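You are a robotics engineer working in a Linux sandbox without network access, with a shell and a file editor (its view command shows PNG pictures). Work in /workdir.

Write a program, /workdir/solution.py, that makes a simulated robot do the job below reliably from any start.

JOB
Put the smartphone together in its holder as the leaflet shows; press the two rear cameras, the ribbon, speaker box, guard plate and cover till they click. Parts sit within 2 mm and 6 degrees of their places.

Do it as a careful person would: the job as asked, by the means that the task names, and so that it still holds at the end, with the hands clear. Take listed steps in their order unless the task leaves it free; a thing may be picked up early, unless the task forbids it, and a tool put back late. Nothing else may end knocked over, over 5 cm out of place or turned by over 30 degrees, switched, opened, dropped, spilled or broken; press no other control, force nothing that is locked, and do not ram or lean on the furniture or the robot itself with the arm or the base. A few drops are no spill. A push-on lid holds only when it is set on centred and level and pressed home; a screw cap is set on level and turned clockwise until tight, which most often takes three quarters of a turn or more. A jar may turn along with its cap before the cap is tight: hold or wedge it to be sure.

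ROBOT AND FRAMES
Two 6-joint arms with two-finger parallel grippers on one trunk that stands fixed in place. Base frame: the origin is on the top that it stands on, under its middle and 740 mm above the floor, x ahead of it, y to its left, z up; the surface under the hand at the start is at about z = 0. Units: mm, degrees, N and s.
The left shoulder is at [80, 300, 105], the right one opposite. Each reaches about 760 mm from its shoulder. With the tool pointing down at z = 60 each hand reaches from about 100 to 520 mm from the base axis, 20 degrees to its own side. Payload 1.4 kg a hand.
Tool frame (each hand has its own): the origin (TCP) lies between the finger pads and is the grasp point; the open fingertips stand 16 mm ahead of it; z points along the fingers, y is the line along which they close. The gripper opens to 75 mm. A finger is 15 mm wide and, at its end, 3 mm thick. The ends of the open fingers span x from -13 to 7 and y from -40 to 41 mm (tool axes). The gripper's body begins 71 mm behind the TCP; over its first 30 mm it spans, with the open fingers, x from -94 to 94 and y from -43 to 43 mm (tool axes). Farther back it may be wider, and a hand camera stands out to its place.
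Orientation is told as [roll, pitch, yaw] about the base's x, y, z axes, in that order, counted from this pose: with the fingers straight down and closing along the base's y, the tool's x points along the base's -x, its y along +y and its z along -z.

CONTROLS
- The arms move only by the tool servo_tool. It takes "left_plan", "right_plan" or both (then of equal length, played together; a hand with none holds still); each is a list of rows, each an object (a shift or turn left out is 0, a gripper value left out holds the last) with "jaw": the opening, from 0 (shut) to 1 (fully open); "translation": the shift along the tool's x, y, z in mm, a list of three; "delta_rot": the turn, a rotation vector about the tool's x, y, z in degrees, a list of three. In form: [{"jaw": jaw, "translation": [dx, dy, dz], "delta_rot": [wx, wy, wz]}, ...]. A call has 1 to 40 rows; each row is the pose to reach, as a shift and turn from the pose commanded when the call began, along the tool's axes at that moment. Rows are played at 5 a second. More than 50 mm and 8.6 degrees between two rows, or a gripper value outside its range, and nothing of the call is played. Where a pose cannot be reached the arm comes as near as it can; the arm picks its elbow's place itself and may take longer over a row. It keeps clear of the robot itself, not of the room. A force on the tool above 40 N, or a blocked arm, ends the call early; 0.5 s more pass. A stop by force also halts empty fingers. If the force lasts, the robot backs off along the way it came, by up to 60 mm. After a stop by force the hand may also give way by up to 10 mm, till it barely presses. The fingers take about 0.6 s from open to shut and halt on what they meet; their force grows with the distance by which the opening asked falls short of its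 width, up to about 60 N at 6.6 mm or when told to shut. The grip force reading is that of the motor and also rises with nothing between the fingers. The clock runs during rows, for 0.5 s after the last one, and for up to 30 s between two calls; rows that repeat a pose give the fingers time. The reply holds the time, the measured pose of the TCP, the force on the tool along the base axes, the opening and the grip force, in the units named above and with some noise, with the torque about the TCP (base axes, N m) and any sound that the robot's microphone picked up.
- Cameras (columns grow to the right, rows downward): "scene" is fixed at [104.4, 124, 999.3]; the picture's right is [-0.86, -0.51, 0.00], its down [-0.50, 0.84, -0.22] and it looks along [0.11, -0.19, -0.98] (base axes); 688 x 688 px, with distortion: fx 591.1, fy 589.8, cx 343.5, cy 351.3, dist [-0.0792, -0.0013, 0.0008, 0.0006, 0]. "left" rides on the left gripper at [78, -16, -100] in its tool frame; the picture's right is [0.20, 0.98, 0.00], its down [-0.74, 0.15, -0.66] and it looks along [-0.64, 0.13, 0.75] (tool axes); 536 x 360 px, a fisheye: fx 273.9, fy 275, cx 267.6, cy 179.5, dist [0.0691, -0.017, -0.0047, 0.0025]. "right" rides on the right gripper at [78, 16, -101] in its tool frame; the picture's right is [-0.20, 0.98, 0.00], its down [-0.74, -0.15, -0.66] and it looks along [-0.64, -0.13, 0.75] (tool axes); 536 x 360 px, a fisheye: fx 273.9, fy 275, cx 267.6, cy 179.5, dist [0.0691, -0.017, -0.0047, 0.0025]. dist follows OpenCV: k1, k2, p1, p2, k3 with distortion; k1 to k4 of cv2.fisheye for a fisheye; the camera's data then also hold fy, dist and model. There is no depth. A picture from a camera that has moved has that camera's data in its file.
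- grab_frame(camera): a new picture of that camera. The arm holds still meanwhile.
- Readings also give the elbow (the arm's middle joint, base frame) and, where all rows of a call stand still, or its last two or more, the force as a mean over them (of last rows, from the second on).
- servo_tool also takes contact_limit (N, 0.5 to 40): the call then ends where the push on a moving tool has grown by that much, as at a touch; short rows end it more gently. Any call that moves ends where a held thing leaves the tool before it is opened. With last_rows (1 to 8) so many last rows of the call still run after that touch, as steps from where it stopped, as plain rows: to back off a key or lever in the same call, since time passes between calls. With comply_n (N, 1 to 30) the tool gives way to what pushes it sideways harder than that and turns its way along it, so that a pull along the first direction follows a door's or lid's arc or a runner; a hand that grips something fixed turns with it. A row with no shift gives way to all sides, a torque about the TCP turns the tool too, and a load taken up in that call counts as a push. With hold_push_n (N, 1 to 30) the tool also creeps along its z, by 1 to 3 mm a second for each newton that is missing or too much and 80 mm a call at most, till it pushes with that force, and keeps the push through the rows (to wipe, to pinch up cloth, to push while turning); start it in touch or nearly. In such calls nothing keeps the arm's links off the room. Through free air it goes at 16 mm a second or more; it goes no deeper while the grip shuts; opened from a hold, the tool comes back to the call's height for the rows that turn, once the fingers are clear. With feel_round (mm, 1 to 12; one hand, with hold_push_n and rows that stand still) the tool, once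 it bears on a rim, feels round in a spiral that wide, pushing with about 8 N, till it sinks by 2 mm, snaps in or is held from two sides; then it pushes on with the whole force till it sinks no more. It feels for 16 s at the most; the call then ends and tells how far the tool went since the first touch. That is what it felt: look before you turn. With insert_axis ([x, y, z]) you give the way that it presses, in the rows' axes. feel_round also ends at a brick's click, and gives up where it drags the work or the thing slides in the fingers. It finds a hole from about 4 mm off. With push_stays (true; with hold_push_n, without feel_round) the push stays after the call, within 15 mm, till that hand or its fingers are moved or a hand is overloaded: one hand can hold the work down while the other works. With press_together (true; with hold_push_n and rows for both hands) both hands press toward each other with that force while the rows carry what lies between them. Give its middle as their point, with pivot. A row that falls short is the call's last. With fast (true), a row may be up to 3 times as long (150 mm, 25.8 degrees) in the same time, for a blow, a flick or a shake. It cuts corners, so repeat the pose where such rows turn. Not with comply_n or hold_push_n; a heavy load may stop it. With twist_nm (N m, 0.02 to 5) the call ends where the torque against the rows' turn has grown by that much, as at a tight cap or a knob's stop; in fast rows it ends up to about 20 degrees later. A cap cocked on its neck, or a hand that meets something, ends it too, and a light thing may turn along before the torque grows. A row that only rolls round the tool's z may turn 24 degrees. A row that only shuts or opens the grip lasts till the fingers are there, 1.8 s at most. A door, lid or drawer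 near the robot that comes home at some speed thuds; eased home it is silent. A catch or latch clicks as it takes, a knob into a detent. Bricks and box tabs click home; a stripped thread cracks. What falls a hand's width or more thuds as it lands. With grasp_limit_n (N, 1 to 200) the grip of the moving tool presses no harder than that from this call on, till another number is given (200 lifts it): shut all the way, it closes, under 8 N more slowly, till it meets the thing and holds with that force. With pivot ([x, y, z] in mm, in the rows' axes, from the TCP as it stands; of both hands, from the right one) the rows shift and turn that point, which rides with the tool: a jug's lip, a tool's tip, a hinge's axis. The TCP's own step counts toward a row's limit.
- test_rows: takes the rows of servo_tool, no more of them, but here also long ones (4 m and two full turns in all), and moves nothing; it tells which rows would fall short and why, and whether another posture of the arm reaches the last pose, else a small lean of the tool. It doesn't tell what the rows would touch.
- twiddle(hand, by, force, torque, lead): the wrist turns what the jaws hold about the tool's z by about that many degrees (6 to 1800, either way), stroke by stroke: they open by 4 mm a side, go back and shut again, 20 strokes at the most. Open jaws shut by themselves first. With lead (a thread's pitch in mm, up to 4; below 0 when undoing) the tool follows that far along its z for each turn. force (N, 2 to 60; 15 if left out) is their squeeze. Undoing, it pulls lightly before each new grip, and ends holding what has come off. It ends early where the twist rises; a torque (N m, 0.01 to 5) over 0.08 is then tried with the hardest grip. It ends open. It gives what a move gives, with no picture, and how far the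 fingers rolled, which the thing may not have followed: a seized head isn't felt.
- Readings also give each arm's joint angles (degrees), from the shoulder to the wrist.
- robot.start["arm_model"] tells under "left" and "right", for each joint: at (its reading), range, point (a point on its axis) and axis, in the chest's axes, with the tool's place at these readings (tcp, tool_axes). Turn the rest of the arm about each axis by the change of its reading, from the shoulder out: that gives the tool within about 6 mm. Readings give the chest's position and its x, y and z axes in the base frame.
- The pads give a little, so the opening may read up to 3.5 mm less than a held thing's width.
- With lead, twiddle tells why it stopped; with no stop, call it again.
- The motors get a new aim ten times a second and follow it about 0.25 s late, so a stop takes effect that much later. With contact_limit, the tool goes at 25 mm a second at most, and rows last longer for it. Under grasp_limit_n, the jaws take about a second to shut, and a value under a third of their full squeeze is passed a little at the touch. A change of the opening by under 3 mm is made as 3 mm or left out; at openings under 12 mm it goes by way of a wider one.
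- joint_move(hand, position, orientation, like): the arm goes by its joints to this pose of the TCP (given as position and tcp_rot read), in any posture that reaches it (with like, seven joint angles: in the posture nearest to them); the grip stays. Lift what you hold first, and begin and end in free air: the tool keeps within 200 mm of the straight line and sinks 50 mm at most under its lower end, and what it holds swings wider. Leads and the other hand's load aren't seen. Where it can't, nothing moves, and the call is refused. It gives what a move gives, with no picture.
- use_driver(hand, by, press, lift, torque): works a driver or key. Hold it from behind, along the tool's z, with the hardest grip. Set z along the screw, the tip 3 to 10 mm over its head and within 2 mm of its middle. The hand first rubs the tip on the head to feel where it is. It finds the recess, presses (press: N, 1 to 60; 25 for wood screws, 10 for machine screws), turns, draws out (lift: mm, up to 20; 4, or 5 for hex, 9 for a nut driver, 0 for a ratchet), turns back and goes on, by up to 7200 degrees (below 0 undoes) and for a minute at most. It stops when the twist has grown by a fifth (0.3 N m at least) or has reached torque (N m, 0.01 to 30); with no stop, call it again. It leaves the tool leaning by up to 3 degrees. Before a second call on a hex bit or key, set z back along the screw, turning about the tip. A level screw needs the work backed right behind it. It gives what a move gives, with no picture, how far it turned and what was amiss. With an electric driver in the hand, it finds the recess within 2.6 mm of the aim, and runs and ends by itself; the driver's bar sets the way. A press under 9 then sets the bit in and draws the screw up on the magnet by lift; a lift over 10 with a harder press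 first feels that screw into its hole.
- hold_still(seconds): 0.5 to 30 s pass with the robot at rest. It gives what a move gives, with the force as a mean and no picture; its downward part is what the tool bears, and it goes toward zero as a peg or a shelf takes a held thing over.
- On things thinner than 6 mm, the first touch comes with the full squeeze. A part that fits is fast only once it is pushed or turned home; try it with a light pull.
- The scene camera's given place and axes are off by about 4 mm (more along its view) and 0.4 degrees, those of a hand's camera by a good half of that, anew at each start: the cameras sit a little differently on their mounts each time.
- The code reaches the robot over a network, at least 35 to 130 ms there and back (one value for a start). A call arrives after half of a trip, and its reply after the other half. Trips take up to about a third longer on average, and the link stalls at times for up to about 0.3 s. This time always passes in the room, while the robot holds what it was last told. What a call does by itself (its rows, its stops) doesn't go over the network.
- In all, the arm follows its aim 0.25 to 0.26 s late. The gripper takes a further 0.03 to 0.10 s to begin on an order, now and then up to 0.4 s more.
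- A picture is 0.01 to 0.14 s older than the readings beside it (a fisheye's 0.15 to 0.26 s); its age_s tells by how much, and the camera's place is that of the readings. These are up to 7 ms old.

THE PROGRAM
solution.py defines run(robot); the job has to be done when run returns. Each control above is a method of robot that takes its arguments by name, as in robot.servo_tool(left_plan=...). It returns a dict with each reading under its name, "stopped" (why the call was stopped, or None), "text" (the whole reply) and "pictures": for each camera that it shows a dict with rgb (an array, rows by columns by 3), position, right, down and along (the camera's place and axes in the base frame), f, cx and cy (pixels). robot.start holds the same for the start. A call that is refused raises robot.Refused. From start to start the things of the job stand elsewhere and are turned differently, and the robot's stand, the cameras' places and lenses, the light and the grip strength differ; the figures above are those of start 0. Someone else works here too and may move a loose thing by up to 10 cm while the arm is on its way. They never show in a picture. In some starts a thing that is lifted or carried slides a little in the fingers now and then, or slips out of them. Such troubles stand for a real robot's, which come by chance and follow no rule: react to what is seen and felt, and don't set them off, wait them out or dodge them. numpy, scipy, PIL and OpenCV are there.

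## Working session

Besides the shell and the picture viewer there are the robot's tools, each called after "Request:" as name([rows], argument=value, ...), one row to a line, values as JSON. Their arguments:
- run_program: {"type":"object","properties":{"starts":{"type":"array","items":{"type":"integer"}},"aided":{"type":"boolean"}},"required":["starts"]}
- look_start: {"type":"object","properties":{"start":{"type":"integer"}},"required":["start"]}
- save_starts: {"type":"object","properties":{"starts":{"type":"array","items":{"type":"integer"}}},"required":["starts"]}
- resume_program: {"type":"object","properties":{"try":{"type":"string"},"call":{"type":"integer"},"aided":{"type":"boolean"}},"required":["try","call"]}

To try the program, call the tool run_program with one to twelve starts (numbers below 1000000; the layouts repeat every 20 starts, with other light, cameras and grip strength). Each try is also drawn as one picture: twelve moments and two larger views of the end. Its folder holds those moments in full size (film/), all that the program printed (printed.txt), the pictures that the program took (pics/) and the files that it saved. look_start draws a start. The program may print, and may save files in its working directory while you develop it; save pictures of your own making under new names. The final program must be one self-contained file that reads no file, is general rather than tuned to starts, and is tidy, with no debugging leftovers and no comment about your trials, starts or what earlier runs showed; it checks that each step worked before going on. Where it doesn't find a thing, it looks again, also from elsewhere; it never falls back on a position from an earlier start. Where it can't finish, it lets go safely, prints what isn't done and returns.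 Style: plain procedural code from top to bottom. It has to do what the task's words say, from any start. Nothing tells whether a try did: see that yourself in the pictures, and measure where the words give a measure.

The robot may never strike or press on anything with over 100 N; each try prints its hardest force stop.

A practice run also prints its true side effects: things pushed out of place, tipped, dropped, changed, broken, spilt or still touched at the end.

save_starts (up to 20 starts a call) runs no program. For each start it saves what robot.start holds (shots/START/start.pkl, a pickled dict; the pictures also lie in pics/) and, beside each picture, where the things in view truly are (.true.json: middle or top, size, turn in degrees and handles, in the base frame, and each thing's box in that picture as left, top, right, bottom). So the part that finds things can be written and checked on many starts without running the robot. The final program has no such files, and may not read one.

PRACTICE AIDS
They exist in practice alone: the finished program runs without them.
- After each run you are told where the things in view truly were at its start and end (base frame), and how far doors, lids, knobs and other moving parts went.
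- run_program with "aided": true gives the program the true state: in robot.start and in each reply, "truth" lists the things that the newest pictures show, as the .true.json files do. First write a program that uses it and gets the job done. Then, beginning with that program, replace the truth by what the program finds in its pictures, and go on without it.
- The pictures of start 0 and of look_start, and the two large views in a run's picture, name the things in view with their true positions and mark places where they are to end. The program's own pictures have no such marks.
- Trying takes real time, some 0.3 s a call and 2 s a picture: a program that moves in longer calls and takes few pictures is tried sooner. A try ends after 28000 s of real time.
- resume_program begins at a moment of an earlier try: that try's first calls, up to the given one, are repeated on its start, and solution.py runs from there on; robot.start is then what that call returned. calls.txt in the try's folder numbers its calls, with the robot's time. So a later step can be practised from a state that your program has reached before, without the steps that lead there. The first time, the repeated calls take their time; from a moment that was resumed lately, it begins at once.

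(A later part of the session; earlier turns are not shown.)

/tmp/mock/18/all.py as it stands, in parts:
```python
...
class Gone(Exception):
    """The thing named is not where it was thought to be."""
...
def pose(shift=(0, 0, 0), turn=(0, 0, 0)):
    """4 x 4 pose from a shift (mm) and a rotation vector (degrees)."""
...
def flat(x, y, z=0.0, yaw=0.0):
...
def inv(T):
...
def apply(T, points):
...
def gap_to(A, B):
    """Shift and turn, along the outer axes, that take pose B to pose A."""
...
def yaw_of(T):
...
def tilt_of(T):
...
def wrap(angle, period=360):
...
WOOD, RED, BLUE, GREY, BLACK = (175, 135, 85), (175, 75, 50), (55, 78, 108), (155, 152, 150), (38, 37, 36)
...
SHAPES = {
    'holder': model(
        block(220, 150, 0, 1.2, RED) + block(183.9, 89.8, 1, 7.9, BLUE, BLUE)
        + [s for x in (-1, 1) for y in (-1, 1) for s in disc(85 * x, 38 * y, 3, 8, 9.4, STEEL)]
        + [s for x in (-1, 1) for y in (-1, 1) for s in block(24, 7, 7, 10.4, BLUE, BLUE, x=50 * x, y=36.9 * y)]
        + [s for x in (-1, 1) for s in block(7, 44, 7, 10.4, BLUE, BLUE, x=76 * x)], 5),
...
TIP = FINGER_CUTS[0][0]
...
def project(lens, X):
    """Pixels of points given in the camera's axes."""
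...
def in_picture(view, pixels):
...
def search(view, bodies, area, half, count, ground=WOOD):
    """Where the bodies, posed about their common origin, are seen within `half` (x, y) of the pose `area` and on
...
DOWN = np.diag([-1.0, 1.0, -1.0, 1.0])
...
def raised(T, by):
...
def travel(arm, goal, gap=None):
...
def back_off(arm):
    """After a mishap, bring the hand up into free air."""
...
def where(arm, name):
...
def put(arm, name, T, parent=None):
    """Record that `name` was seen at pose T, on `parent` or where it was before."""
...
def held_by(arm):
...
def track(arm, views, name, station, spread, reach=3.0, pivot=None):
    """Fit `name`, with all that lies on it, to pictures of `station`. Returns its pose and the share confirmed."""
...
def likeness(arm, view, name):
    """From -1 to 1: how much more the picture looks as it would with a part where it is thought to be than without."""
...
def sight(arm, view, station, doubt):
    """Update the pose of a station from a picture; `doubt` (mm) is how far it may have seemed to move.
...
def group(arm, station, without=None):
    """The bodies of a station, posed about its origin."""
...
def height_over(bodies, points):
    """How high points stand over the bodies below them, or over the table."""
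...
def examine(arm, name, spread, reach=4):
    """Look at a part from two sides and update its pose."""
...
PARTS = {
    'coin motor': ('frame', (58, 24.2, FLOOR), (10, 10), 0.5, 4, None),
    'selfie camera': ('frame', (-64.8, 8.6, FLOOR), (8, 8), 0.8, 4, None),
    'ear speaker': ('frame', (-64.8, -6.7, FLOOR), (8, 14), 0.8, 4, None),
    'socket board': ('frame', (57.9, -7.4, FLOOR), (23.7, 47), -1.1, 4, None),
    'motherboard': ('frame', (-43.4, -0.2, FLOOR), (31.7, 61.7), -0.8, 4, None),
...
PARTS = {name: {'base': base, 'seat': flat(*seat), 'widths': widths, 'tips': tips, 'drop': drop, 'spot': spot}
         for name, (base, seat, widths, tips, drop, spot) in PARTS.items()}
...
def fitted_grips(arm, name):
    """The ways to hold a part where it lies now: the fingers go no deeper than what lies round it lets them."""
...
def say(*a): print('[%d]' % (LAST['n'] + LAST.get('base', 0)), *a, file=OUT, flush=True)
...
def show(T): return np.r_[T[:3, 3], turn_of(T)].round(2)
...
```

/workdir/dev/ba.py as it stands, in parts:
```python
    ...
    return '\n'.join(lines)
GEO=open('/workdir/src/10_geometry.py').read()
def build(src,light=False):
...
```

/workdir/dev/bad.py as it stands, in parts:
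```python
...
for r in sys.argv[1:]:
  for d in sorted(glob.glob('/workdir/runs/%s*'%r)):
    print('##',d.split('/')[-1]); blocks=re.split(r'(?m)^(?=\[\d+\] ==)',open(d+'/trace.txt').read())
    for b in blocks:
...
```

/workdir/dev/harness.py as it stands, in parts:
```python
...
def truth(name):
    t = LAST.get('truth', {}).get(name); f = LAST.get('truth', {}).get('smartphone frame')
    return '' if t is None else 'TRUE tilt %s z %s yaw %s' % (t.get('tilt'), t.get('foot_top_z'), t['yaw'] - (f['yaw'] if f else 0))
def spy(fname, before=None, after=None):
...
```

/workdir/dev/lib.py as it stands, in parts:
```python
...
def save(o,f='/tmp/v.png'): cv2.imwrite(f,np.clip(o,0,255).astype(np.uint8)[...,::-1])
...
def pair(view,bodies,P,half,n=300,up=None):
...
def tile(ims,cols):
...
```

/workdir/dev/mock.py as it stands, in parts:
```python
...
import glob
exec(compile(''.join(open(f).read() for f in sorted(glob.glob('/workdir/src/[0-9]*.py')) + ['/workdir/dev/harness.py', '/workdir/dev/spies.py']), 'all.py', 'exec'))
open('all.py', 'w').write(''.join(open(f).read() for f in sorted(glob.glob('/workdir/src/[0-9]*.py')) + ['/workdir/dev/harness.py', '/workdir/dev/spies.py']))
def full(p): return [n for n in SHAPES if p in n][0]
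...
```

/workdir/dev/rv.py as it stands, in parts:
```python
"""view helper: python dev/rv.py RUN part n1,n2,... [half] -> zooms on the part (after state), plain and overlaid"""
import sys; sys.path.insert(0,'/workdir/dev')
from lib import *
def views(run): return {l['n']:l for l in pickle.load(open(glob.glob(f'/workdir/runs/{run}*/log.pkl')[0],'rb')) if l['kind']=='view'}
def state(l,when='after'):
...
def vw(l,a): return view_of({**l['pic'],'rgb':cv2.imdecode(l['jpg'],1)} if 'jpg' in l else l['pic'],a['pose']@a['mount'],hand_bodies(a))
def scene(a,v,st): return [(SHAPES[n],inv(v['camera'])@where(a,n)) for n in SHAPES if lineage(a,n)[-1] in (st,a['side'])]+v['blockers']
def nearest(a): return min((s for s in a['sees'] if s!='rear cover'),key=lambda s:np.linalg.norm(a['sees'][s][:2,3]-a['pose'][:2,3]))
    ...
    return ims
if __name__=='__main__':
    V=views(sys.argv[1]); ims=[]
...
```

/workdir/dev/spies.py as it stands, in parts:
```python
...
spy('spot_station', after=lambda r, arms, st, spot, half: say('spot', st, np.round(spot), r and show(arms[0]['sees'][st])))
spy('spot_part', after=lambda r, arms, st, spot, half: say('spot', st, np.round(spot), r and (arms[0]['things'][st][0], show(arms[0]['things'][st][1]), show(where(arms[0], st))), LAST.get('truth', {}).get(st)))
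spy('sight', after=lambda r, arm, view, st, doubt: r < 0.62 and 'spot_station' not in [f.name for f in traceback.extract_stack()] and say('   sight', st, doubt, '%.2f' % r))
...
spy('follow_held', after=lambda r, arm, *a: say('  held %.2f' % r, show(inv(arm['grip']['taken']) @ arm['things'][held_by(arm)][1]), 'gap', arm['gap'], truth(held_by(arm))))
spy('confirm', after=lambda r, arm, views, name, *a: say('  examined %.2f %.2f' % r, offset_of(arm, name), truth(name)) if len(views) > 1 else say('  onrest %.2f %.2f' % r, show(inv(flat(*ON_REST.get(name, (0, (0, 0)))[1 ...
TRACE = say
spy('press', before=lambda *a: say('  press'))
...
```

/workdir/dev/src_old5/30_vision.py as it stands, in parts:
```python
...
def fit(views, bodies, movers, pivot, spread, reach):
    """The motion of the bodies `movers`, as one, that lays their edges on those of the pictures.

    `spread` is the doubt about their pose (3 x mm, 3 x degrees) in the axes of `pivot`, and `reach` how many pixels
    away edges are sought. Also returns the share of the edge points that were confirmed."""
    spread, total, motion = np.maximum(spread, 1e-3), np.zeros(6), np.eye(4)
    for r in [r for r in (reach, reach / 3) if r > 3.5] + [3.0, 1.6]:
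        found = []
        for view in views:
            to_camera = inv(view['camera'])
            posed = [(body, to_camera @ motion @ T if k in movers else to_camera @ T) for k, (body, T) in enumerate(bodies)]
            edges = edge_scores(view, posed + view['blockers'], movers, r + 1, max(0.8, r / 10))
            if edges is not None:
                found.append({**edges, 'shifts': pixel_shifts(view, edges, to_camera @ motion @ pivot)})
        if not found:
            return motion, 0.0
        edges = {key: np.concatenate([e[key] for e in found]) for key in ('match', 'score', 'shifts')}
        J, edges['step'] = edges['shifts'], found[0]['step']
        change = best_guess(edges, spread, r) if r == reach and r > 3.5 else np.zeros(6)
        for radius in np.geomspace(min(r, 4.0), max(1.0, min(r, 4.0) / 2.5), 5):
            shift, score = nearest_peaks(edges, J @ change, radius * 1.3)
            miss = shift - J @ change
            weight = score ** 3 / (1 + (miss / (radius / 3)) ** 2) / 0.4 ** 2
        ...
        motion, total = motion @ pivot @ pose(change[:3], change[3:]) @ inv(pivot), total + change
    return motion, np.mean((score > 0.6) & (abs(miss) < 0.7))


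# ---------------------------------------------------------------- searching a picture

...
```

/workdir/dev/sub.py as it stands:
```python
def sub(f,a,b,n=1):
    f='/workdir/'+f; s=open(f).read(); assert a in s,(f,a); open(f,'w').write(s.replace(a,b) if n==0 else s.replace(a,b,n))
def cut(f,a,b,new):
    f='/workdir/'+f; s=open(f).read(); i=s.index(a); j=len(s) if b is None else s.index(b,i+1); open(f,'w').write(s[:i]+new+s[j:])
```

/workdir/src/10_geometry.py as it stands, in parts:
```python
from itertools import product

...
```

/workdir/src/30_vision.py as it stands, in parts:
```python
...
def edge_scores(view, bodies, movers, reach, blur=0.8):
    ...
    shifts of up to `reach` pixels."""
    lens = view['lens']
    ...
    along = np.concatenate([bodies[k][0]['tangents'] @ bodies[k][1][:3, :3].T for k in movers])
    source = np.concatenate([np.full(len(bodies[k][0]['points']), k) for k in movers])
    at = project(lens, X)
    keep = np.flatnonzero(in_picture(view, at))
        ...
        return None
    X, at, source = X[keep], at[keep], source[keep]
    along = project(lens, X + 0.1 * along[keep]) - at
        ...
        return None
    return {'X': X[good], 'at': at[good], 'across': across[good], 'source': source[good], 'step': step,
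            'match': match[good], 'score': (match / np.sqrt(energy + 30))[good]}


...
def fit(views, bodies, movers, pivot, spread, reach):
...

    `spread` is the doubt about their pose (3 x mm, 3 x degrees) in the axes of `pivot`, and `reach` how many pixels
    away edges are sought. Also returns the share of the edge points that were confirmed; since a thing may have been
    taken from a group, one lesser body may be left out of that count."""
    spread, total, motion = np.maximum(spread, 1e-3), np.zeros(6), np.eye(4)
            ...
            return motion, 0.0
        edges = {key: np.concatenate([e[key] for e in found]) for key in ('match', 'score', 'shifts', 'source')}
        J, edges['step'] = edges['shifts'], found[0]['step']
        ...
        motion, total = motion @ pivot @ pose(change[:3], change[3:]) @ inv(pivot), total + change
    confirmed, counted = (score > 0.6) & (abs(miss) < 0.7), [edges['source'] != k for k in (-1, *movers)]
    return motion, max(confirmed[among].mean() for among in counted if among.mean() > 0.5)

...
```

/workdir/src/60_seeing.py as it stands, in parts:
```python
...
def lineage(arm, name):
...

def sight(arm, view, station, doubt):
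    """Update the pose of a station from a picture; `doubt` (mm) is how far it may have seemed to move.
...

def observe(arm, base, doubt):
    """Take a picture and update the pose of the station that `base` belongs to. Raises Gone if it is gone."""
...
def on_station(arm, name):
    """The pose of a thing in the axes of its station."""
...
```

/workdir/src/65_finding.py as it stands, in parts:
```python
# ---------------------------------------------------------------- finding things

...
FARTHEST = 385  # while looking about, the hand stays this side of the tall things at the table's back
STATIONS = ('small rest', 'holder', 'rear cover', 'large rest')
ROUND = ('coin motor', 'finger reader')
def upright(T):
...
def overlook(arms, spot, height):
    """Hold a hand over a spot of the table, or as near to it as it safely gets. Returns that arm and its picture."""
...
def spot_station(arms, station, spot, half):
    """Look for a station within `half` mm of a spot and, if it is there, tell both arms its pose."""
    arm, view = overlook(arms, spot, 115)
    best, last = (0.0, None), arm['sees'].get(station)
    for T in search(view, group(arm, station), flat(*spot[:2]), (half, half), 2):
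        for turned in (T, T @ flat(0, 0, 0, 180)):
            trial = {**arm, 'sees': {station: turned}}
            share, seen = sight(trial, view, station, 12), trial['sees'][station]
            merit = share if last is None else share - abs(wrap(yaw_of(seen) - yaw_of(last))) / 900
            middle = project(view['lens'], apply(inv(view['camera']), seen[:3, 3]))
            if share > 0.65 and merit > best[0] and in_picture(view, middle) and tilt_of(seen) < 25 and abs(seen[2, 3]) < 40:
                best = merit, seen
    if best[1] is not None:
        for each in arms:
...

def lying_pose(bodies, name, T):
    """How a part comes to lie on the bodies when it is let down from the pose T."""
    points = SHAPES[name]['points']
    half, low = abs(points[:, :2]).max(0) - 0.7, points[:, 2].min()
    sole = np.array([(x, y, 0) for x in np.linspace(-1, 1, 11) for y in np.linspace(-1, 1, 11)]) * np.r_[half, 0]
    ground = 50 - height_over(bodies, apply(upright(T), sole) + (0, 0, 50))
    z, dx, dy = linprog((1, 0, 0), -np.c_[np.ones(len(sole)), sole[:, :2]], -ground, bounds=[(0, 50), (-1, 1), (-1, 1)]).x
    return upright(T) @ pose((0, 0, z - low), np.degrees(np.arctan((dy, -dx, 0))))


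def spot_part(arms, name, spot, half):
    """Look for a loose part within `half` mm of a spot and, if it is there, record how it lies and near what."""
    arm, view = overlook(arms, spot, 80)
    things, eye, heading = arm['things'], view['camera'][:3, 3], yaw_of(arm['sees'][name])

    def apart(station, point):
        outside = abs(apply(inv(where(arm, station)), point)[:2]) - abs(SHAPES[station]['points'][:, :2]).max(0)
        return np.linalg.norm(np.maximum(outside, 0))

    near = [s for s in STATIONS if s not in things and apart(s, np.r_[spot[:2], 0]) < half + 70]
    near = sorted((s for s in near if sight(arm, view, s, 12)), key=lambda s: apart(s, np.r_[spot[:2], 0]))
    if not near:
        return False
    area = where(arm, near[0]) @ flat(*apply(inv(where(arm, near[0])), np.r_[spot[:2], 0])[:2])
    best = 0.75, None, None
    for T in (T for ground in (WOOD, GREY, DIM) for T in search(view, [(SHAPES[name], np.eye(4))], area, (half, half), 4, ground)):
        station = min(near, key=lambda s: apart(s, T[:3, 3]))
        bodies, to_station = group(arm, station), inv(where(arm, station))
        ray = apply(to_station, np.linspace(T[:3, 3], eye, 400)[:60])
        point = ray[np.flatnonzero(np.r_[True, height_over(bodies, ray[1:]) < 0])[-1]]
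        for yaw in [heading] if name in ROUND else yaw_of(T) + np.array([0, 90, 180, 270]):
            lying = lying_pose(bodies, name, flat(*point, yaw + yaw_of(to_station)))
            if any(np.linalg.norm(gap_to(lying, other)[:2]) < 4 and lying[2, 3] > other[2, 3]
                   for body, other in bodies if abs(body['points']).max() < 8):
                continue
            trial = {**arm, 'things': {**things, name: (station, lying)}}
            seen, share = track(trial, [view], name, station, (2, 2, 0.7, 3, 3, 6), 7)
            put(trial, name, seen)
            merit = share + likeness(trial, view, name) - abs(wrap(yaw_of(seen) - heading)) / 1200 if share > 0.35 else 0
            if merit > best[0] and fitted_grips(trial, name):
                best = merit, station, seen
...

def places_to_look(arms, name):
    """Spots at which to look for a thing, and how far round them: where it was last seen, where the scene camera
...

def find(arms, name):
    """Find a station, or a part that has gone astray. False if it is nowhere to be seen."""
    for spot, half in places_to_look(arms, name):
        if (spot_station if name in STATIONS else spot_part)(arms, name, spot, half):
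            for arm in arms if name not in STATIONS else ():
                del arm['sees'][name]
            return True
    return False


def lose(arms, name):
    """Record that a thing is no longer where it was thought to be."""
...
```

View /tmp/v.png

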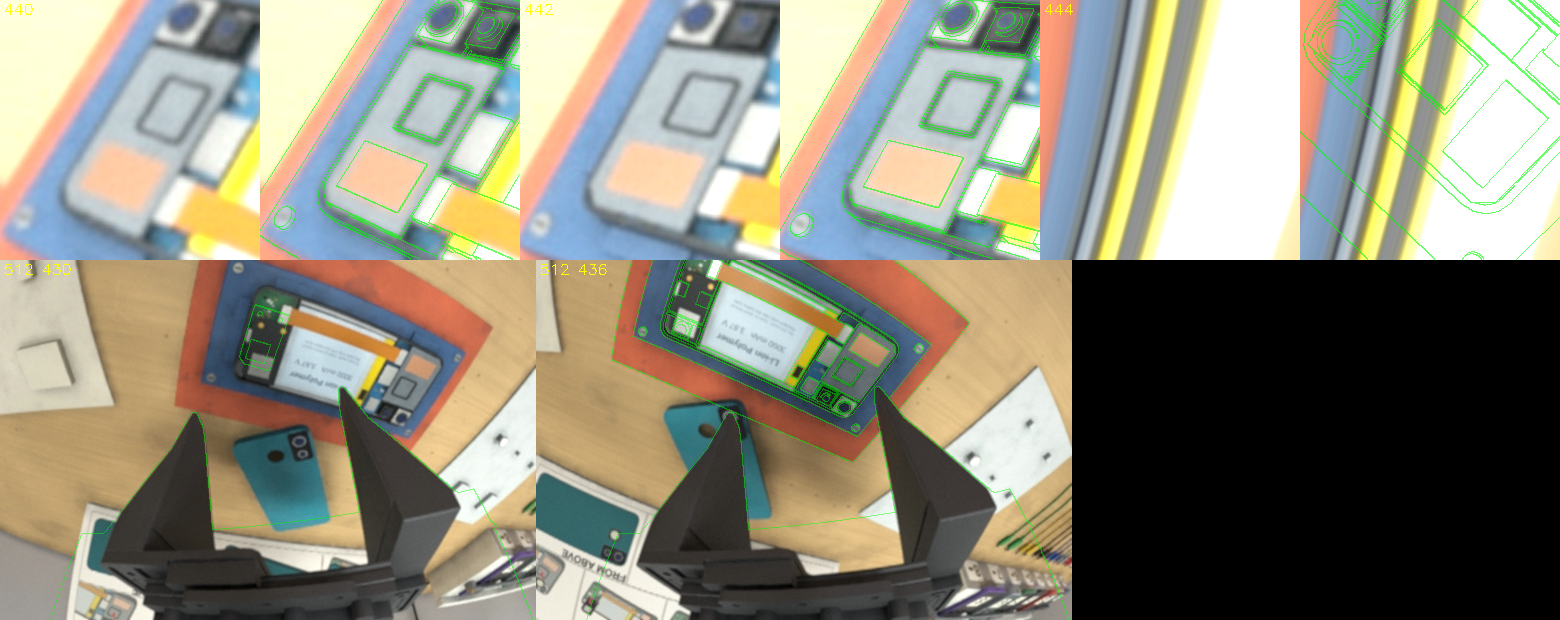

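```bash
cd /workdir && python - <<'E'
import sys; sys.path.insert(0,'dev')
from sub import *
cut('src/65_finding.py',"def spot_part(","def places_to_look",'''def outside(arm, station, point):
    """Level distance of a point from a station."""
    beyond = abs(apply(inv(where(arm, station)), point)[:2]) - abs(SHAPES[station]['points'][:, :2]).max(0)
    return np.linalg.norm(np.maximum(beyond, 0))


def guesses(arm, view, name, near, area, half):
    """Ways in which a loose part may lie within `half` mm of the pose `area`: a station and the pose on it."""
    for T in (T for ground in (WOOD, GREY, DIM) for T in search(view, [(SHAPES[name], np.eye(4))], area, (half, half), 4, ground)):
        station = min(near, key=lambda s: outside(arm, s, T[:3, 3]))
        bodies, to_station = group(arm, station), inv(where(arm, station))
        ray = apply(to_station, np.linspace(T[:3, 3], view['camera'][:3, 3], 400)[:60])
        point = ray[np.flatnonzero(np.r_[True, height_over(bodies, ray[1:]) < 0])[-1]]
        for yaw in [yaw_of(arm['sees'][name])] if name in ROUND else yaw_of(T) + np.array([0, 90, 180, 270]):
            yield station, lying_pose(bodies, name, flat(*point, yaw + yaw_of(to_station)))


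def recognise(arm, view, name, spot, half):
    """The pose of a loose part that a picture shows within `half` mm of a spot and the station nearest to it, or None."""
    things, spot = arm['things'], np.r_[spot[:2], 0]
    near = [s for s in STATIONS if s not in things and s != name and outside(arm, s, spot) < half + 70]
    near = sorted((s for s in near if sight(arm, view, s, 12)), key=lambda s: outside(arm, s, spot))
    if not near:
        return None
    area = where(arm, near[0]) @ flat(*apply(inv(where(arm, near[0])), spot)[:2])
    best = 0.75, None
    for station, lying in guesses(arm, view, name, near, area, half):
        if any(np.linalg.norm(gap_to(lying, other)[:2]) < 4 and lying[2, 3] > other[2, 3]
               for body, other in group(arm, station) if abs(body['points']).max() < 8):
            continue
        trial = {**arm, 'things': {**things, name: (station, lying)}}
        seen, share = track(trial, [view], name, station, (2, 2, 0.7, 3, 3, 6), 7)
        put(trial, name, seen)
        turned = abs(wrap(yaw_of(seen) - yaw_of(arm['sees'][name])))
        merit = share + likeness(trial, view, name) - turned / 1200 if share > 0.35 else 0
        if merit > best[0] and fitted_grips(trial, name):
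            best = merit, (seen, station)
    return best[1]


def spot_part(arms, name, spot, half):
    """Look for a loose part within `half` mm of a spot and, if it is there, record how it lies and near what."""
    arm, view = overlook(arms, spot, 80)
    found = recognise(arm, view, name, spot, half)
    if found is None:
        return False
    put(arm, name, *found)
    try:
        travel(arm, flat(*found[0][:3, 3] + (0, 0, 30 + TIP), yaw_of(arm['pose'] @ DOWN)) @ DOWN)
        examine(arm, name, (1, 1, 0.5, 2, 2, 4))
    except Gone:
        del arm['things'][name]
        return False
    return True


''')
cut('src/65_finding.py',"def find(","def lose",'''def find(arms, name):
    """Find a station, or a part that has gone astray. False if it is nowhere to be seen."""
    for spot, half in places_to_look(arms, name):
        if name in STATIONS and spot_station(arms, name, spot, half):
            return True
        if name in PARTS and name in arms[0]['sees'] and spot_part(arms, name, spot, half):
            return True
    return False


''')
E
cat > dev/t7.py <<'E'
# parts are let fall once each, at a random moment of their way
SLIP = {}; _play7 = play; _install7 = install
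WHICH = ['socket board', 'motherboard', 'pouch battery', 'link ribbon', 'guard plate', 'speaker box', 'rear cover', 'large camera']
def play(arm, aims, gap=None, **o):
    name = held_by(arm)
    if name in WHICH and gap is None:
        rng = LAST.setdefault('rng', np.random.default_rng(int(abs(arm['pose'][0, 3]) * 100)))
        left = SLIP.setdefault(name, int(rng.integers(10, 42)))
        if left >= 0:
            SLIP[name] -= len(aims)
            if SLIP[name] < 0:
                if left: _play7(arm, aims[:left])
                _play7(arm, [aims[left]] * 3, min(75, arm['grip']['width'] + 4)); say('  DROPPED at', arm['pose'][:3, 3])
                raise Gone(name)
    return _play7(arm, aims, gap, **o)
def install(arms, name):
    if name not in WHICH and name != 'small camera' and 0: return True
    if not _install7(arms, name):
        say('   truth', LAST['truth'].get(name)); arms[0]['things'].pop(name, None)
        for arm in arms: back_off(arm); arm['sees'][name] = flat(900, 900)
        if name == 'guard plate': PARTS['finger reader']['base'] = 'frame'; PARTS['finger reader']['seat'] = flat(-50, 0, 14)
    return True
E
cat > dev/rec.py <<'E'
"""recognition benchmark: python dev/rec.py RUN... ; first looks after a loss"""
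import sys; sys.path.insert(0,'/workdir/dev')
from rv import *
import re, lib, os
def cases(runs):
  for r in runs:
    for d in sorted(glob.glob('/workdir/runs/%s*'%r)):
        run=d.split('/')[-1]; txt=open(d+'/trace.txt').read()
        if 'LOST' not in txt: continue
        V=views(run); ns=sorted(V)
        for m in re.finditer(r'\[(\d+)\]   LOST (.*)',txt):
            name=m[2]
            if name not in PARTS: continue
            n=min([k for k in ns if k>int(m[1])],default=None)
            if n is not None and name in V[n]['before'][1] and name not in V[n]['before'][0]: yield run,name,V[n],V,ns
def true_rel(l,V,ns,name,station):
    t=V[ns[min(ns.index(l['n'])+1,len(ns)-1)]].get('truth') or {}; t={**t,**(l.get('truth') or {})}
    key={'holder':'smartphone frame','small rest':'small parts rest','large rest':'large parts rest'}.get(station,station)
    if name not in t or key not in t: return None
    S=flat(*t[key]['centre'][:2],0,t[key]['yaw']); return inv(S)@flat(*t[name]['centre'],t[name]['yaw']), t[name]['tilt']
if __name__=='__main__':
  for run,name,l,V,ns in cases(sys.argv[1:]):
    a=state(l,'before'); v=vw(l,a); t0=time.time(); spot=a['sees'][name][:3,3]
    f=recognise(a,v,name,spot,130 if name in STATIONS else 70); st=f[1] if f else 'holder'; tr=true_rel(l,V,ns,name,st)
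    rel=inv(where(a,st))@f[0] if f else None
    print(run[-3:],l['n'],name,f and (st,show(rel)), 'TRUE',tr and (show(tr[0])[[0,1,2,5]],tr[1]),'%.1fs'%(time.time()-t0),flush=True)
E
python dev/rec.py 035 033_start303 028_start12 028_start18 2>&1 | cut -c1-200
```

```text
506 350 guard plate ('holder', array([-63.7 , -20.95,  14.8 ,  -0.01,  -0.34,  -2.67])) TRUE None 4.2s
512 430 speaker box None TRUE None 4.9s
512 565 rear cover None TRUE None 3.5s
303 281 pouch battery ('holder', array([147.16,  56.41,  -0.71,  -0.23,   0.2 ,  -2.33])) TRUE (array([147.,  56.,   2.,  -2.]), 0) 3.0s
t12 257 pouch battery ('holder', array([ 3.92, -0.6 , 13.24,  1.6 , -0.39,  0.95])) TRUE (array([ 4., -1., 15.,  2.]), 3) 3.5s
t12 296 link ribbon ('large rest', array([-20.07, -36.86,   4.74,  -0.18,   0.59,  -2.41])) TRUE (array([-20.89, -37.53,   5.  ,  -2.  ]), 180) 3.6s
t12 315 link ribbon None TRUE (array([268., -38.,   5.,  15.]), 180) 4.1s
t18 271 large camera ('holder', array([-67.6 , 131.7 ,  -1.35,  -0.57,  -0.84,  92.74])) TRUE (array([-69., 132.,   4.,  94.]), 0) 4.8s
t18 525 rear cover ('holder', array([ -28.13, -146.22,   -0.37,   -0.67,    0.57, -140.09])) TRUE (array([ -28., -147.,    4., -140.]), 0) 4.1s
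```

```bash
cd /workdir && python - <<'E'
import sys; sys.path.insert(0,'dev')
from sub import *
sub('src/30_vision.py',"""confirmed; since a thing may have been
    taken from a group, one lesser body may be left out of that count.\"\"\"""",'confirmed."""')
sub('src/30_vision.py',"for key in ('match', 'score', 'shifts', 'source')}","for key in ('match', 'score', 'shifts')}")
cut('src/30_vision.py',"    confirmed, counted =","# ------","    return motion, np.mean((score > 0.6) & (abs(miss) < 0.7))\n\n\n")
sub('src/30_vision.py',"    source = np.concatenate([np.full(len(bodies[k][0]['points']), k) for k in movers])\n","")
sub('src/30_vision.py',"X, at, source = X[keep], at[keep], source[keep]","X, at = X[keep], at[keep]")
sub('src/30_vision.py'," 'source': source[good],","")
cut('src/60_seeing.py',"def sight(","def observe",'''def locate(arm, view, station, doubt):
    """Pose of a station in a picture, and the share confirmed; `doubt` (mm) is how far it may have seemed to move."""
    pivot = pose(apply(arm['pose'], (0, 0, TIP)))
    for wider in [doubt] + [more for more in (12, 25) if more > doubt]:
        T, share = track(arm, [view], station, station, [wider] * 3 + [wider / 3] * 3, min(2.5 * wider + 1, 45), pivot)
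        if share > 0.5:
            break
    return T, share


def sight(arm, view, station, doubt):
    """Update the pose of a station from a picture. False if it isn't there."""
    T, share = locate(arm, view, station, doubt)
    if share <= 0.5:
        # What lies on it may have been moved or covered up, so go by its own edges alone.
        others = {name: entry for name, entry in arm['things'].items() if lineage(arm, name)[-1] != station}
        T, share = locate({**arm, 'things': others}, view, station, doubt)
    if share > 0.5:
        put(arm, station, T)
    return share > 0.5


''')
sub('src/65_finding.py',"""            trial = {**arm, 'sees': {station: turned}}
            share, seen = sight(trial, view, station, 12), trial['sees'][station]
""","""            seen, share = locate({**arm, 'sees': {station: turned}}, view, station, 12)
""")
sub('dev/harness.py',"spy('sight', after=lambda r, arm, view, st, doubt: r < 0.7 and 'spot_station' not in [f.name for f in traceback.extract_stack()] and say('   sight', st, doubt, '%.2f' % r))","spy('locate', after=lambda r, arm, view, st, doubt: r[1] < 0.6 and 'spot_station' not in [f.name for f in traceback.extract_stack()] and say('   sight', st, doubt, '%.2f' % r[1]))")
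E
cat > dev/bare.py <<'E'
import sys; sys.path.insert(0,'/workdir/dev')
from rv import *
rng=np.random.default_rng(0); res={}
for run in ('035_start500','035_start503','035_start512','035_start506'):
    V=views(run)
    for n in rng.choice([k for k in V if k>30],25,replace=False):
        l=V[n]; a=state(l); v=vw(l,a); st=nearest(a)
        if st not in STATIONS: continue
        T0=a['sees'][st]; others={k:e for k,e in a['things'].items() if lineage(a,k)[-1]!=st}
        T,s=locate(a,v,st,5); Tb,sb=locate({**a,'things':others},v,st,5)
        d=rng.normal(size=2); d*=60/np.linalg.norm(d); Tw,sw=locate({**a,'things':others,'sees':{st:flat(*d)@T0}},v,st,12); tip=apply(inv(T0),apply(a['pose'],(0,0,TIP)))
        res.setdefault(st,[]).append((s,sb,np.linalg.norm(apply(Tb,tip)-apply(T,tip)),sw,np.linalg.norm(apply(Tw,tip)-apply(T,tip))))
for st,r in res.items():
    r=np.array(r); print(st,len(r),'full',np.percentile(r[:,0],[0,10,50]),'bare',np.percentile(r[:,1],[0,10,50]),'err',np.percentile(r[:,2],[50,90,100]),'wrong',np.sort(r[r[:,4]>3,3])[-8:])
E
python dev/bare.py; python dev/rec.py 035_start512 2>&1 | cut -c1-200
```

```text
holder 75 full [0.65 0.75 0.81] bare [0.75 0.9  0.94] err [0.16 0.42 2.47] wrong [0.45 0.47 0.49 0.5  0.51 0.51 0.54 0.56]
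small rest 14 full [0.8  0.81 0.9 ] bare [0.67 0.67 0.84] err [0.17 0.28 0.38] wrong [0.23 0.29 0.31 0.32 0.34 0.38 0.4  0.49]
large rest 11 full [0.55 0.87 0.93] bare [0.55 0.57 0.79] err [0.29 8.64 8.85] wrong [0.29 0.3  0.31 0.33 0.38 0.4  0.42 0.52]
512 430 speaker box None TRUE None 4.2s
512 565 rear cover None TRUE None 4.1sTraceback (most recent call last):
  File "<stdin>", line 37, in <module>
  File "/workdir/dev/sub.py", line 2, in sub
    f='/workdir/'+f; s=open(f).read(); assert a in s,(f,a); open(f,'w').write(s.replace(a,b) if n==0 else s.replace(a,b,n))
                                              ^^^^^^
AssertionError: ('/workdir/dev/harness.py', "spy('sight', after=lambda r, arm, view, st, doubt: r < 0.7 and 'spot_station' not in [f.name for f in traceback.extract_stack()] and say('   sight', st, doubt, '%.2f' % r))")
```

```bash
cd /workdir && python - <<'E'
import sys,re; sys.path.insert(0,'dev')
from sub import *
cut('src/60_seeing.py',"def locate(","def observe",'''def locate(arm, view, station, doubt, least):
    """Pose of a station in a picture and the share of its edges confirmed, or None if that stays under `least`.

    `doubt` (mm) is how far it may have seemed to move."""
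    pivot = pose(apply(arm['pose'], (0, 0, TIP)))
    for wider in [doubt] + [more for more in (12, 25) if more > doubt]:
        T, share = track(arm, [view], station, station, [wider] * 3 + [wider / 3] * 3, min(2.5 * wider + 1, 45), pivot)
        if share > least:
            return T, share
    return None


def sight(arm, view, station, doubt):
    """Update the pose of a station from a picture, by its own edges alone if what lies on it has been moved or
    covered up. False if it isn't there."""
    bare = {**arm, 'things': {name: entry for name, entry in arm['things'].items() if lineage(arm, name)[-1] != station}}
    found = locate(arm, view, station, doubt, 0.5) or locate(bare, view, station, doubt, 0.66)
    if found:
        put(arm, station, found[0])
    return bool(found)


''')
cut('src/65_finding.py',"    best, last = (0.0, None)","    if best[1] is not None:",'''    best, last = (0.0, None), arm['sees'].get(station)
    starts = [T @ flat(0, 0, 0, yaw) for T in search(view, group(arm, station), flat(*spot[:2]), (half, half), 2) for yaw in (0, 180)]
    for seen, share in filter(None, (locate({**arm, 'sees': {station: T}}, view, station, 12, 0.65) for T in starts)):
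        merit = share if last is None else share - abs(wrap(yaw_of(seen) - yaw_of(last))) / 900
        middle = project(view['lens'], apply(inv(view['camera']), seen[:3, 3]))
        if merit > best[0] and in_picture(view, middle) and tilt_of(seen) < 25 and abs(seen[2, 3]) < 40:
            best = merit, seen
''')
s=open('dev/harness.py').read()
s=re.sub(r"spy\('sight'.*\n","spy('locate', after=lambda r, arm, view, st, doubt, least: (r is None or r[1] < 0.6 or least == 0.66) and least != 0.65 and say('   sight', st, doubt, least, r and '%.2f' % r[1]))\n",s); open('dev/harness.py','w').write(s)
E
cat > dev/rec1.py <<'E'
import sys; sys.path.insert(0,'/workdir/dev')
from rv import *
import lib
run,n,name=sys.argv[1],int(sys.argv[2]),[p for p in PARTS if sys.argv[3] in p][-1]; V=views(run); l=V[n]; a=state(l,'before'); v=vw(l,a); spot=a['sees'][name][:3,3]
print(sight(a,v,'holder',12), show(inv(where(a,'holder'))@a['sees'][name]))
near=['holder']; area=where(a,near[0])@flat(*apply(inv(where(a,near[0])),spot)[:2])
G=list(guesses(a,v,name,near,area,70))+[('holder',on_station(a,PARTS[name]['base'])@raised(PARTS[name]['seat'],1.3))]
for st,ly in G:
    t={**a,'things':{**a['things'],name:(st,ly)}}; seen,share=track(t,[v],name,st,(2,2,0.7,3,3,6),7); put(t,name,seen)
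    like=likeness(t,v,name)
    if share+like>0.45 or ly is G[-1][1]: print(show(ly),show(t['things'][name][1]),'%.2f %.2f'%(share,like),len(fitted_grips(t,name)))
E
python dev/rec1.py 035_start512 565 cover; python dev/rec1.py 035_start512 430 box
```

```text
True [-8.09 -2.29 -2.28 -1.56  0.12  0.94]
[ 22.07   5.78  16.85   1.33   1.03 179.99] [  19.15    3.1    16.93   -8.53   -3.78 -176.81] 0.25 0.32 70
[22.07  5.78 16.85 -0.66  0.84 -0.  ] [21.98  3.75 16.66 -4.42  2.01  0.98] 0.24 0.22 70
[-17.78   5.78  17.59   0.4    0.88  -0.  ] [-18.3    2.99  17.52  -2.66   0.56   0.22] 0.22 0.23 70
[ 22.07   5.78  16.85   1.33   1.03 179.99] [  19.15    3.1    16.93   -8.53   -3.78 -176.81] 0.25 0.32 70
[22.07  5.78 16.85 -0.66  0.84 -0.  ] [21.98  3.75 16.66 -4.42  2.01  0.98] 0.24 0.22 70
[-17.78   5.78  17.59   0.4    0.88  -0.  ] [-18.3    2.99  17.52  -2.66   0.56   0.22] 0.22 0.23 70
[ 22.07   5.78  16.85   1.33   1.03 179.99] [  19.15    3.1    16.93   -8.53   -3.78 -176.81] 0.25 0.32 70
[22.07  5.78 16.85 -0.66  0.84 -0.  ] [21.98  3.75 16.66 -4.42  2.01  0.98] 0.24 0.22 70
[-15.43   5.78  17.55   1.33  -0.17 179.99] [-12.15   1.4   17.81  -7.62  -8.14 177.24] 0.30 0.36 67
[-15.43   5.78  17.55   0.11   0.85  -0.  ] [-12.08   1.27  18.3    4.28  -5.28  -2.7 ] 0.33 0.42 70
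[-0.17  0.1  12.59  0.04  0.01  0.45] [-0.38 -0.72 12.91 -0.07 -1.53 -0.38] 0.96 0.54 70
True [56.93  4.62 -1.62 -1.61  0.62 -0.37]
[54.43  7.43 14.28  0.19  2.73 -0.  ] [54.71  7.65 13.9   1.76  2.11  1.95] 0.85 0.77 0
[54.43  7.43 14.79  0.24  0.11 90.  ] [51.27  3.87 14.82  0.11 -0.97 89.73] 0.25 0.34 17
[ 54.43   7.43  14.28   4.29  -0.29 179.95] [  54.66    8.08   13.63   -5.34    0.59 -177.96] 0.39 0.34 0
[54.43  7.43 14.28  0.19  2.73 -0.  ] [54.71  7.65 13.9   1.76  2.11  1.95] 0.85 0.77 0
[54.43  7.43 14.79  0.24  0.11 90.  ] [51.27  3.87 14.82  0.11 -0.97 89.73] 0.25 0.34 17
[ 54.43   7.43  14.28   4.29  -0.29 179.95] [  54.66    8.08   13.63   -5.34    0.59 -177.96] 0.39 0.34 0
[ 63.48  -1.94  14.74  -0.12   0.19 -89.98] [ 64.91  -1.86  14.49  -1.17  -1.02 -86.51] 0.40 0.35 13
[  63.48   -1.94   15.12   -5.48    0.07 -179.9 ] [ 60.81   0.42  15.42   5.4   -0.6  179.69] 0.26 0.26 28
[ 54.66  25.93  13.72   0.17   1.83 179.99] [  54.22   25.89   14.04   -5.09   -5.   -174.44] 0.20 0.27 13
[54.43  8.18 14.25  0.19  2.87 -0.  ] [54.71  7.66 13.87  1.79  2.13  1.95] 0.85 0.77 0
[54.43  8.18 14.79  0.24  0.11 90.  ] [51.28  3.84 14.73  0.06 -1.23 89.69] 0.25 0.34 17
[ 54.43   8.18  14.25   4.51  -0.29 179.94] [  54.66    8.21   13.66   -4.99    1.86 -178.07] 0.37 0.34 0
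[ 54.61  26.89  14.8    0.6   -0.29 180.  ] [  54.44   26.14   15.21   -8.12    1.79 -175.55] 0.24 0.21 15
[63.48 17.28 14.76  0.26  0.19 90.02] [64.18 16.76 15.05  5.06 -6.42 90.92] 0.26 0.29 14
[63.48 17.28 14.35  0.32 -4.09  0.02] [60.83 18.15 14.06 -1.85 -3.99  0.18] 0.29 0.25 6
[57.67  9.22 15.53  0.04  0.06  0.12] [54.82  7.4  14.55  1.33  0.83  1.99] 0.84 0.76 6
```

```bash
cd /workdir && python - <<'E'
import sys,re; sys.path.insert(0,'dev')
from sub import *
cut('src/65_finding.py',"def lying_pose(","def places_to_look",'''def lying_pose(bodies, name, T):
    """How a part comes to lie on the bodies when it is let down from the pose T."""
    points = SHAPES[name]['points']
    half, low = abs(points[:, :2]).max(0) - 0.7, points[:, 2].min()
    grid = np.array([(x, y, 0) for x in np.linspace(-1, 1, 11) for y in np.linspace(-1, 1, 11)])
    sole, hollow = grid * np.r_[half, 0], 5.5 * (name == 'rear cover') * (abs(grid).max(1) < 1)
    ground = 50 - height_over(bodies, apply(upright(T), sole) + (0, 0, 50)) - hollow
    z, dx, dy = linprog((1, 0, 0), -np.c_[np.ones(len(sole)), sole[:, :2]], -ground, bounds=[(0, 50), (-1, 1), (-1, 1)]).x
    return upright(T) @ pose((0, 0, z - low), np.degrees(np.arctan((dy, -dx, 0))))


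def outside(arm, station, point):
    """Level distance of a point from a station."""
    beyond = abs(apply(inv(where(arm, station)), point)[:2]) - abs(SHAPES[station]['points'][:, :2]).max(0)
    return np.linalg.norm(np.maximum(beyond, 0))


def guesses(arm, view, name, near, spot, half):
    """Ways in which a loose part may lie within `half` mm of a spot: a station, and the part's pose on it."""
    area, eye = where(arm, near[0]) @ flat(*apply(inv(where(arm, near[0])), spot)[:2]), view['camera'][:3, 3]
    if 'holder' in near:
        yield 'holder', on_station(arm, PARTS[name]['base']) @ raised(PARTS[name]['seat'], 1)
    for ground, height in [(WOOD, 0), (GREY, 5)] + [(DIM, 14), (BLUE, 10)] * ('holder' in near):
        for T in search(view, [(SHAPES[name], np.eye(4))], area @ flat(0, 0, height), (half, half), 4, ground):
            station = min(near, key=lambda s: outside(arm, s, T[:3, 3]))
            bodies, to_station = group(arm, station), inv(where(arm, station))
            ray = apply(to_station, eye + np.linspace(1.15, 0.85, 120)[:, None] * (T[:3, 3] - eye))
            point = ray[np.flatnonzero(np.r_[True, height_over(bodies, ray[1:]) < 0])[-1]]
            for yaw in [yaw_of(arm['sees'][name])] if name in ROUND else yaw_of(T) + np.array([0, 90, 180, 270]):
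                yield station, lying_pose(bodies, name, flat(*point, yaw + yaw_of(to_station)))


def recognise(arm, view, name, spot, half):
    """The best match for a loose part within `half` mm of a spot: its merit, up to 2, its pose and the station by it."""
    things, spot = arm['things'], np.r_[spot[:2], 0]
    near = [s for s in STATIONS if s not in things and s != name and outside(arm, s, spot) < half + 70]
    near = sorted((s for s in near if sight(arm, view, s, 12)), key=lambda s: outside(arm, s, spot))
    best, tried, doubt = (0, None, None), [], 1.5 + abs(SHAPES[name]['points']).max() / 12
    for station, lying in guesses(arm, view, name, near, spot, half) if near else ():
        if any((abs(gap_to(lying, other)) < (1, 1, 1, 9, 9, 4)).all() for other in tried) or any(
                np.linalg.norm(gap_to(lying, other)[:2]) < 4 and lying[2, 3] > other[2, 3]
                for body, other in group(arm, station) if abs(body['points']).max() < 8):
            continue
        tried.append(lying)
        trial = {**arm, 'things': {**things, name: (station, lying)}}
        seen, share = track(trial, [view], name, station, (doubt, doubt, doubt / 3, 3, 3, 6), 3.5 * doubt)
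        put(trial, name, seen)
        turned = abs(wrap(yaw_of(seen) - yaw_of(arm['sees'][name])))
        merit = share + likeness(trial, view, name) - turned / 1200 if share > 0.35 else 0
        if merit > best[0]:
            best = merit, seen, station
    return best


def spot_part(arms, name, spot, half, least):
    """Look for a loose part within `half` mm of a spot and, if it shows with a merit of `least`, record how it lies."""
    arm, view = overlook(arms, spot, 80)
    merit, T, station = recognise(arm, view, name, spot, half)
    if merit < least:
        return False
    put(arm, name, T, station)
    try:
        travel(arm, flat(*T[:3, 3] + (0, 0, 30 + TIP), yaw_of(arm['pose'] @ DOWN)) @ DOWN)
        examine(arm, name, (1, 1, 0.5, 2, 2, 4))
    except Gone:
        del arm['things'][name]
        return False
    return True


''')
cut('src/65_finding.py',"def find(","def lose",'''def find(arms, name):
    """Find a station, or a part that has gone astray. False if it is nowhere to be seen."""
    loose = name in PARTS and name in arms[0]['sees']
    for least, count in (1.1, 6 * loose), (0.75, None):
        for spot, half in islice(places_to_look(arms, name), count):
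            if name in STATIONS and spot_station(arms, name, spot, half) or loose and spot_part(arms, name, spot, half, least):
                return True
    return False


''')
sub('src/10_geometry.py',"import product","import islice, product")
sub('dev/harness.py',"lambda r, arms, st, spot, half: say('spot', st, np.round(spot), r and (arms","lambda r, arms, st, spot, half, least: say('spot', st, np.round(spot), '%.2f' % LAST['merit'], r and (arms")
sub('dev/harness.py',"TRACE = say","spy('recognise', after=lambda r, *a: LAST.update(merit=r[0]))\nTRACE = say")
sub('dev/rec.py',"st=f[1] if f else 'holder'","m=f[0]; f=f[1:] if m else None; st=f[1] if f else 'holder'")
sub('dev/rec.py',"print(run[-3:],l['n'],name,f and","print(run[-3:],l['n'],name,'%.2f'%m,f and")
E
python dev/rec.py 035 033_start303 028_start12 028_start18 2>&1 | cut -c1-200 & python dev/rec.py 034_start400 034_start416 2>&1 | cut -c1-200 > /tmp/o2; wait; cat /tmp/o2
```

```text
Traceback (most recent call last):
  File "/workdir/dev/rec.py", line 24, in <module>
    f=recognise(a,v,name,spot,130 if name in STATIONS else 70); st=f[1] if f else 'holder'; tr=true_rel(l,V,ns,name,st)
                                                                                               ~~~~~~~~^^^^^^^^^^^^^^^^
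  File "/workdir/dev/rec.py", line 18, in true_rel
    key={'holder':'smartphone frame','small rest':'small parts rest','large rest':'large parts rest'}.get(station,station)
TypeError: unhashable type: 'numpy.ndarray'
Traceback (most recent call last):
  File "/workdir/dev/rec.py", line 25, in <module>
    rel=inv(where(a,st))@f[0] if f else None
            ~~~~~^^^^^^
  File "/workdir/src/60_seeing.py", line 10, in where
    return arm['sees'][name]
           ~~~~~~~~~~~^^^^^^
KeyError: NoneTraceback (most recent call last):
  File "<stdin>", line 86, in <module>
  File "/workdir/dev/sub.py", line 2, in sub
    f='/workdir/'+f; s=open(f).read(); assert a in s,(f,a); open(f,'w').write(s.replace(a,b) if n==0 else s.replace(a,b,n))
                                              ^^^^^^
AssertionError: ('/workdir/dev/harness.py', "lambda r, arms, st, spot, half: say('spot', st, np.round(spot), r and (arms")
```

```bash
cd /workdir && grep -n "spot_part\|TRACE = " dev/*.py | cut -c1-120; python - <<'E'
import sys,re; sys.path.insert(0,'dev')
from sub import *
sub('dev/spies.py',"lambda r, arms, st, spot, half: say('spot', st, np.round(spot), r and (arms","lambda r, arms, st, spot, half, least: say('spot', st, np.round(spot), '%.2f' % LAST['merit'], r and (arms")
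sub('dev/spies.py',"TRACE = say","spy('recognise', after=lambda r, *a: LAST.update(merit=r[0]))\nTRACE = say")
s=open('dev/spies.py').read()
s=re.sub(r"spy\('sight'.*\n","spy('locate', after=lambda r, arm, view, st, doubt, least: (r is None or r[1] < 0.6 or least == 0.66) and least != 0.65 and say('   sight', st, doubt, least, r and '%.2f' % r[1]))\n",s); open('dev/spies.py','w').write(s)
sub('dev/rec.py',"st=f[1] if f else 'holder'","m=f[0]; f=f[1:] if m else None; st=f[1] if f else 'holder'")
sub('dev/rec.py',"print(run[-3:],l['n'],name,f and","print(run[-3:],l['n'],name,'%.2f'%m,f and")
E
python dev/rec.py 035 033_start303 028_start12 028_start18 2>&1 | cut -c1-200 | sed 's/array//g; s/  */ /g' & python dev/rec.py 034_start400 034_start416 2>&1 | cut -c1-200 | sed 's/array//g; s/  */ /g' > /tmp/o2; wait; cat /tmp/o2
```

```text
dev/lib.py:38:TRACE = lambda *a: None; truth = lambda n: ''
dev/spies.py:6:spy('spot_part', after=lambda r, arms, st, spot, half: say('spot', st, np.round(spot), r and (arms[0]['th
dev/spies.py:12:TRACE = say
506 350 guard plate 1.63 ('holder', ([-63.87, -21.11, 15.2 , -0.29, -0.1 , -2.72])) TRUE None 8.7s
512 430 speaker box 1.66 ('holder', ([54.69, 7.7 , 13.75, 1.97, 2.34, 1.92])) TRUE None 7.2s
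512 565 rear cover 1.50 ('holder', ([-0.38, -0.72, 12.94, -0.04, -1.57, -0.39])) TRUE None 10.7s
303 281 pouch battery 1.37 ('holder', ([147.23, 56.51, -0.93, -0.12, 0.07, -2.36])) TRUE (([147., 56., 2., -2.]), 0) 5.9s
t12 257 pouch battery 1.57 ('holder', ([ 3.97, -0.57, 14.41, 3.01, -2.85, 0.66])) TRUE (([ 4., -1., 15., 2.]), 3) 6.8s
t12 296 link ribbon 1.25 ('large rest', ([-20.17, -36.84, 4.96, 0.06, 0.65, -2.42])) TRUE (([-20.89, -37.53, 5. , -2. ]), 180) 7.9s
t12 315 link ribbon 0.00 None TRUE (([268., -38., 5., 15.]), 180) 7.9s
t18 271 large camera 1.25 ('holder', ([-67.57, 131.76, -1.42, -0.84, -1.14, 92.76])) TRUE (([-69., 132., 4., 94.]), 0) 8.6s
t18 525 rear cover 1.08 ('holder', ([ -28.08, -146.2 , -0.57, -0.52, 0.55, -140.08])) TRUE (([ -28., -147., 4., -140.]), 0) 8.9s
400 41 coin motor 0.00 None TRUE (([194., 93., 6., 0.]), 0) 6.0s
400 61 coin motor 1.45 ('large rest', ([-79.92, 65.75, 3.85, -1.51, 0.5 , 1.27])) TRUE (([-81., 65., 6., 0.]), 0) 6.1s
400 73 coin motor 1.44 ('large rest', ([-79.93, 65.99, 3.92, -0.96, 0.34, 1.59])) TRUE (([-81., 65., 6., 0.]), 0) 5.5s
400 123 selfie camera 0.20 ('holder', ([-66.18, 7.54, 11.93, 0.21, -0.35, 0.87])) TRUE (([-222., -5., 13., -1.]), 0) 7.0s
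400 177 ear speaker 1.00 ('holder', ([-49.26, 20.23, 11.88, -1.38, 6.72, -87.63])) TRUE (([-221., 11., 6., -1.]), 0) 8.9s
400 202 socket board 0.00 None TRUE (([175., 16., 2., 0.]), 0) 6.3s
400 262 motherboard 0.00 None TRUE (([-261., 84., 12., -2.]), 0) 6.9s
400 312 small camera 0.21 ('holder', ([-33.65, -21.1 , 13.11, 0.86, 3.42, 0.82])) TRUE (([-191., -73., 14., -1.]), 0) 7.6s
400 382 large camera 0.22 ('small rest', ([ 0.03, -2.52, 3.3 , -1.43, 2.51, 84.3 ])) TRUE (([-40.25, -79.45, 15. , 0. ]), 0) 7.6s
400 451 pouch battery 0.03 ('holder', ([62.49, 5.5 , 13.06, 0.01, 0.5 , 89.78])) TRUE (([143., 74., 3., 0.]), 2) 6.8s
400 509 link ribbon 1.29 ('large rest', ([ -6.98, -48.29, 7.91, 2.31, 1.41, 1.18])) TRUE (([ -6., -48., 5., 1.]), 0) 6.4s
400 632 link ribbon 0.90 ('holder', ([ 12.63, -19.56, 13.4 , 0.94, 0.95, -0.39])) TRUE (([ 13., -20., 15., -1.]), 0) 6.3s
400 687 guard plate 0.00 None TRUE (([-181., 78., 12., -2.]), 0) 5.4s
400 747 speaker box 0.00 None TRUE (([313., 15., 12., 0.]), 0) 4.0s
400 819 finger reader 0.58 ('holder', ([-34.84, 21.29, 12.84, 0.23, -0.99, -1.15])) TRUE (([-167., -8., 12., -3.]), 0) 4.7s
416 55 coin motor 0.00 None TRUE (([215., 119., 17., 6.]), 0) 4.2s
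416 166 selfie camera 1.58 ('small rest', ([ -0.33, -14.9 , 10.91, -0.59, -1.16, 0.2 ])) TRUE (([ -0.21, -15.23, 13. , 0. ]), 0) 4.2s
416 216 ear speaker 1.08 ('holder', ([-49.25, 24.79, 11.88, 7.09, -2.41, 91.58])) TRUE (([-233., 30., 6., 11.]), 0) 5.6s
416 272 socket board 0.35 ('large rest', ([-77.91, -23.79, 5.31, 0.86, 1.46, 0.67])) TRUE (([-70.85, -24.12, 6. , -1. ]), 0) 3.9s
416 322 motherboard 1.16 ('small rest', ([-42.16, 70.24, 11.86, 0.07, -0.2 , 0.03])) TRUE (([-42.09, 70.19, 12. , 0. ]), 0) 1.5s
416 376 small camera 0.20 ('holder', ([-33.17, -19.74, 13.4 , 10.11, 10.25, 89.64])) TRUE (([-203., -11., 14., 24.]), 0) 5.1s
416 454 large camera 0.06 ('holder', ([-57.77, 7.72, 12.63, 2.88, 3.08, -22.36])) TRUE (([-246., -25., 8., 23.]), 0) 6.0s
416 531 pouch battery 1.29 ('large rest', ([-31.28, 67.95, 11.54, -0.03, 0.81, 0.1 ])) TRUE (([-32.38, 67.42, 13. , 0. ]), 0) 2.5s
416 597 link ribbon 1.30 ('large rest', ([ 0.47, -85.9 , 11.9 , 0.84, 1.02, 0.74])) TRUE (([ -0.01, -86.21, 10. , 1. ]), 0) 4.0s
416 663 guard plate 0.07 ('holder', ([-53.26, -8.89, 13.97, -1.26, 10.06, 1.81])) TRUE (([-165., 90., 1., 15.]), 0) 4.3s
416 752 speaker box 0.00 None TRUE (([ 158., 50., 5., -171.]), 180) 4.6s
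416 1004 speaker box 0.00 None TRUE (([ 58., 9., 16., 180.]), 180) 4.7s
416 1116 finger reader 0.48 ('holder', ([-34.61, -5.7 , 14.55, 2.1 , 14.18, 8.09])) TRUE (([-211., 58., 12., 25.]), 2) 4.8s
```

```bash
cd /workdir && cat > /tmp/z.py <<'E'
import sys; sys.path.insert(0,'/workdir/dev')
from rv import *
ims=[]
for run,n in (('034_start400',177),('034_start416',216),('035_start500',44),('035_start503',70)):
    V=views(run); l=V[min(V,key=lambda k:abs(k-n))]; a=state(l); a['things'].pop('ear speaker',None) if n>100 else 0; a['sees']['ear speaker']=flat(900,900); v=vw(l,a)
    if n<100:
        k=min((k for k in V if k<130 and V[k]['tag'] in ('selfie camera','ear speaker') and 'holder' in V[k]['after'][1]),key=lambda k:np.linalg.norm(V[k]['pose'][:3,3]-apply(V[k]['after'][1]['holder'],(-55,15,45)))); l=V[k]; a=state(l); v=vw(l,a)
    P=apply(inv(v['camera'])@where(a,'frame'),(-53,18,12)); ims+=pair(v,scene(a,v,'holder'),P,24,330)
save(tile(ims,4))
E
python /tmp/z.py
```

```text
(no output)
```

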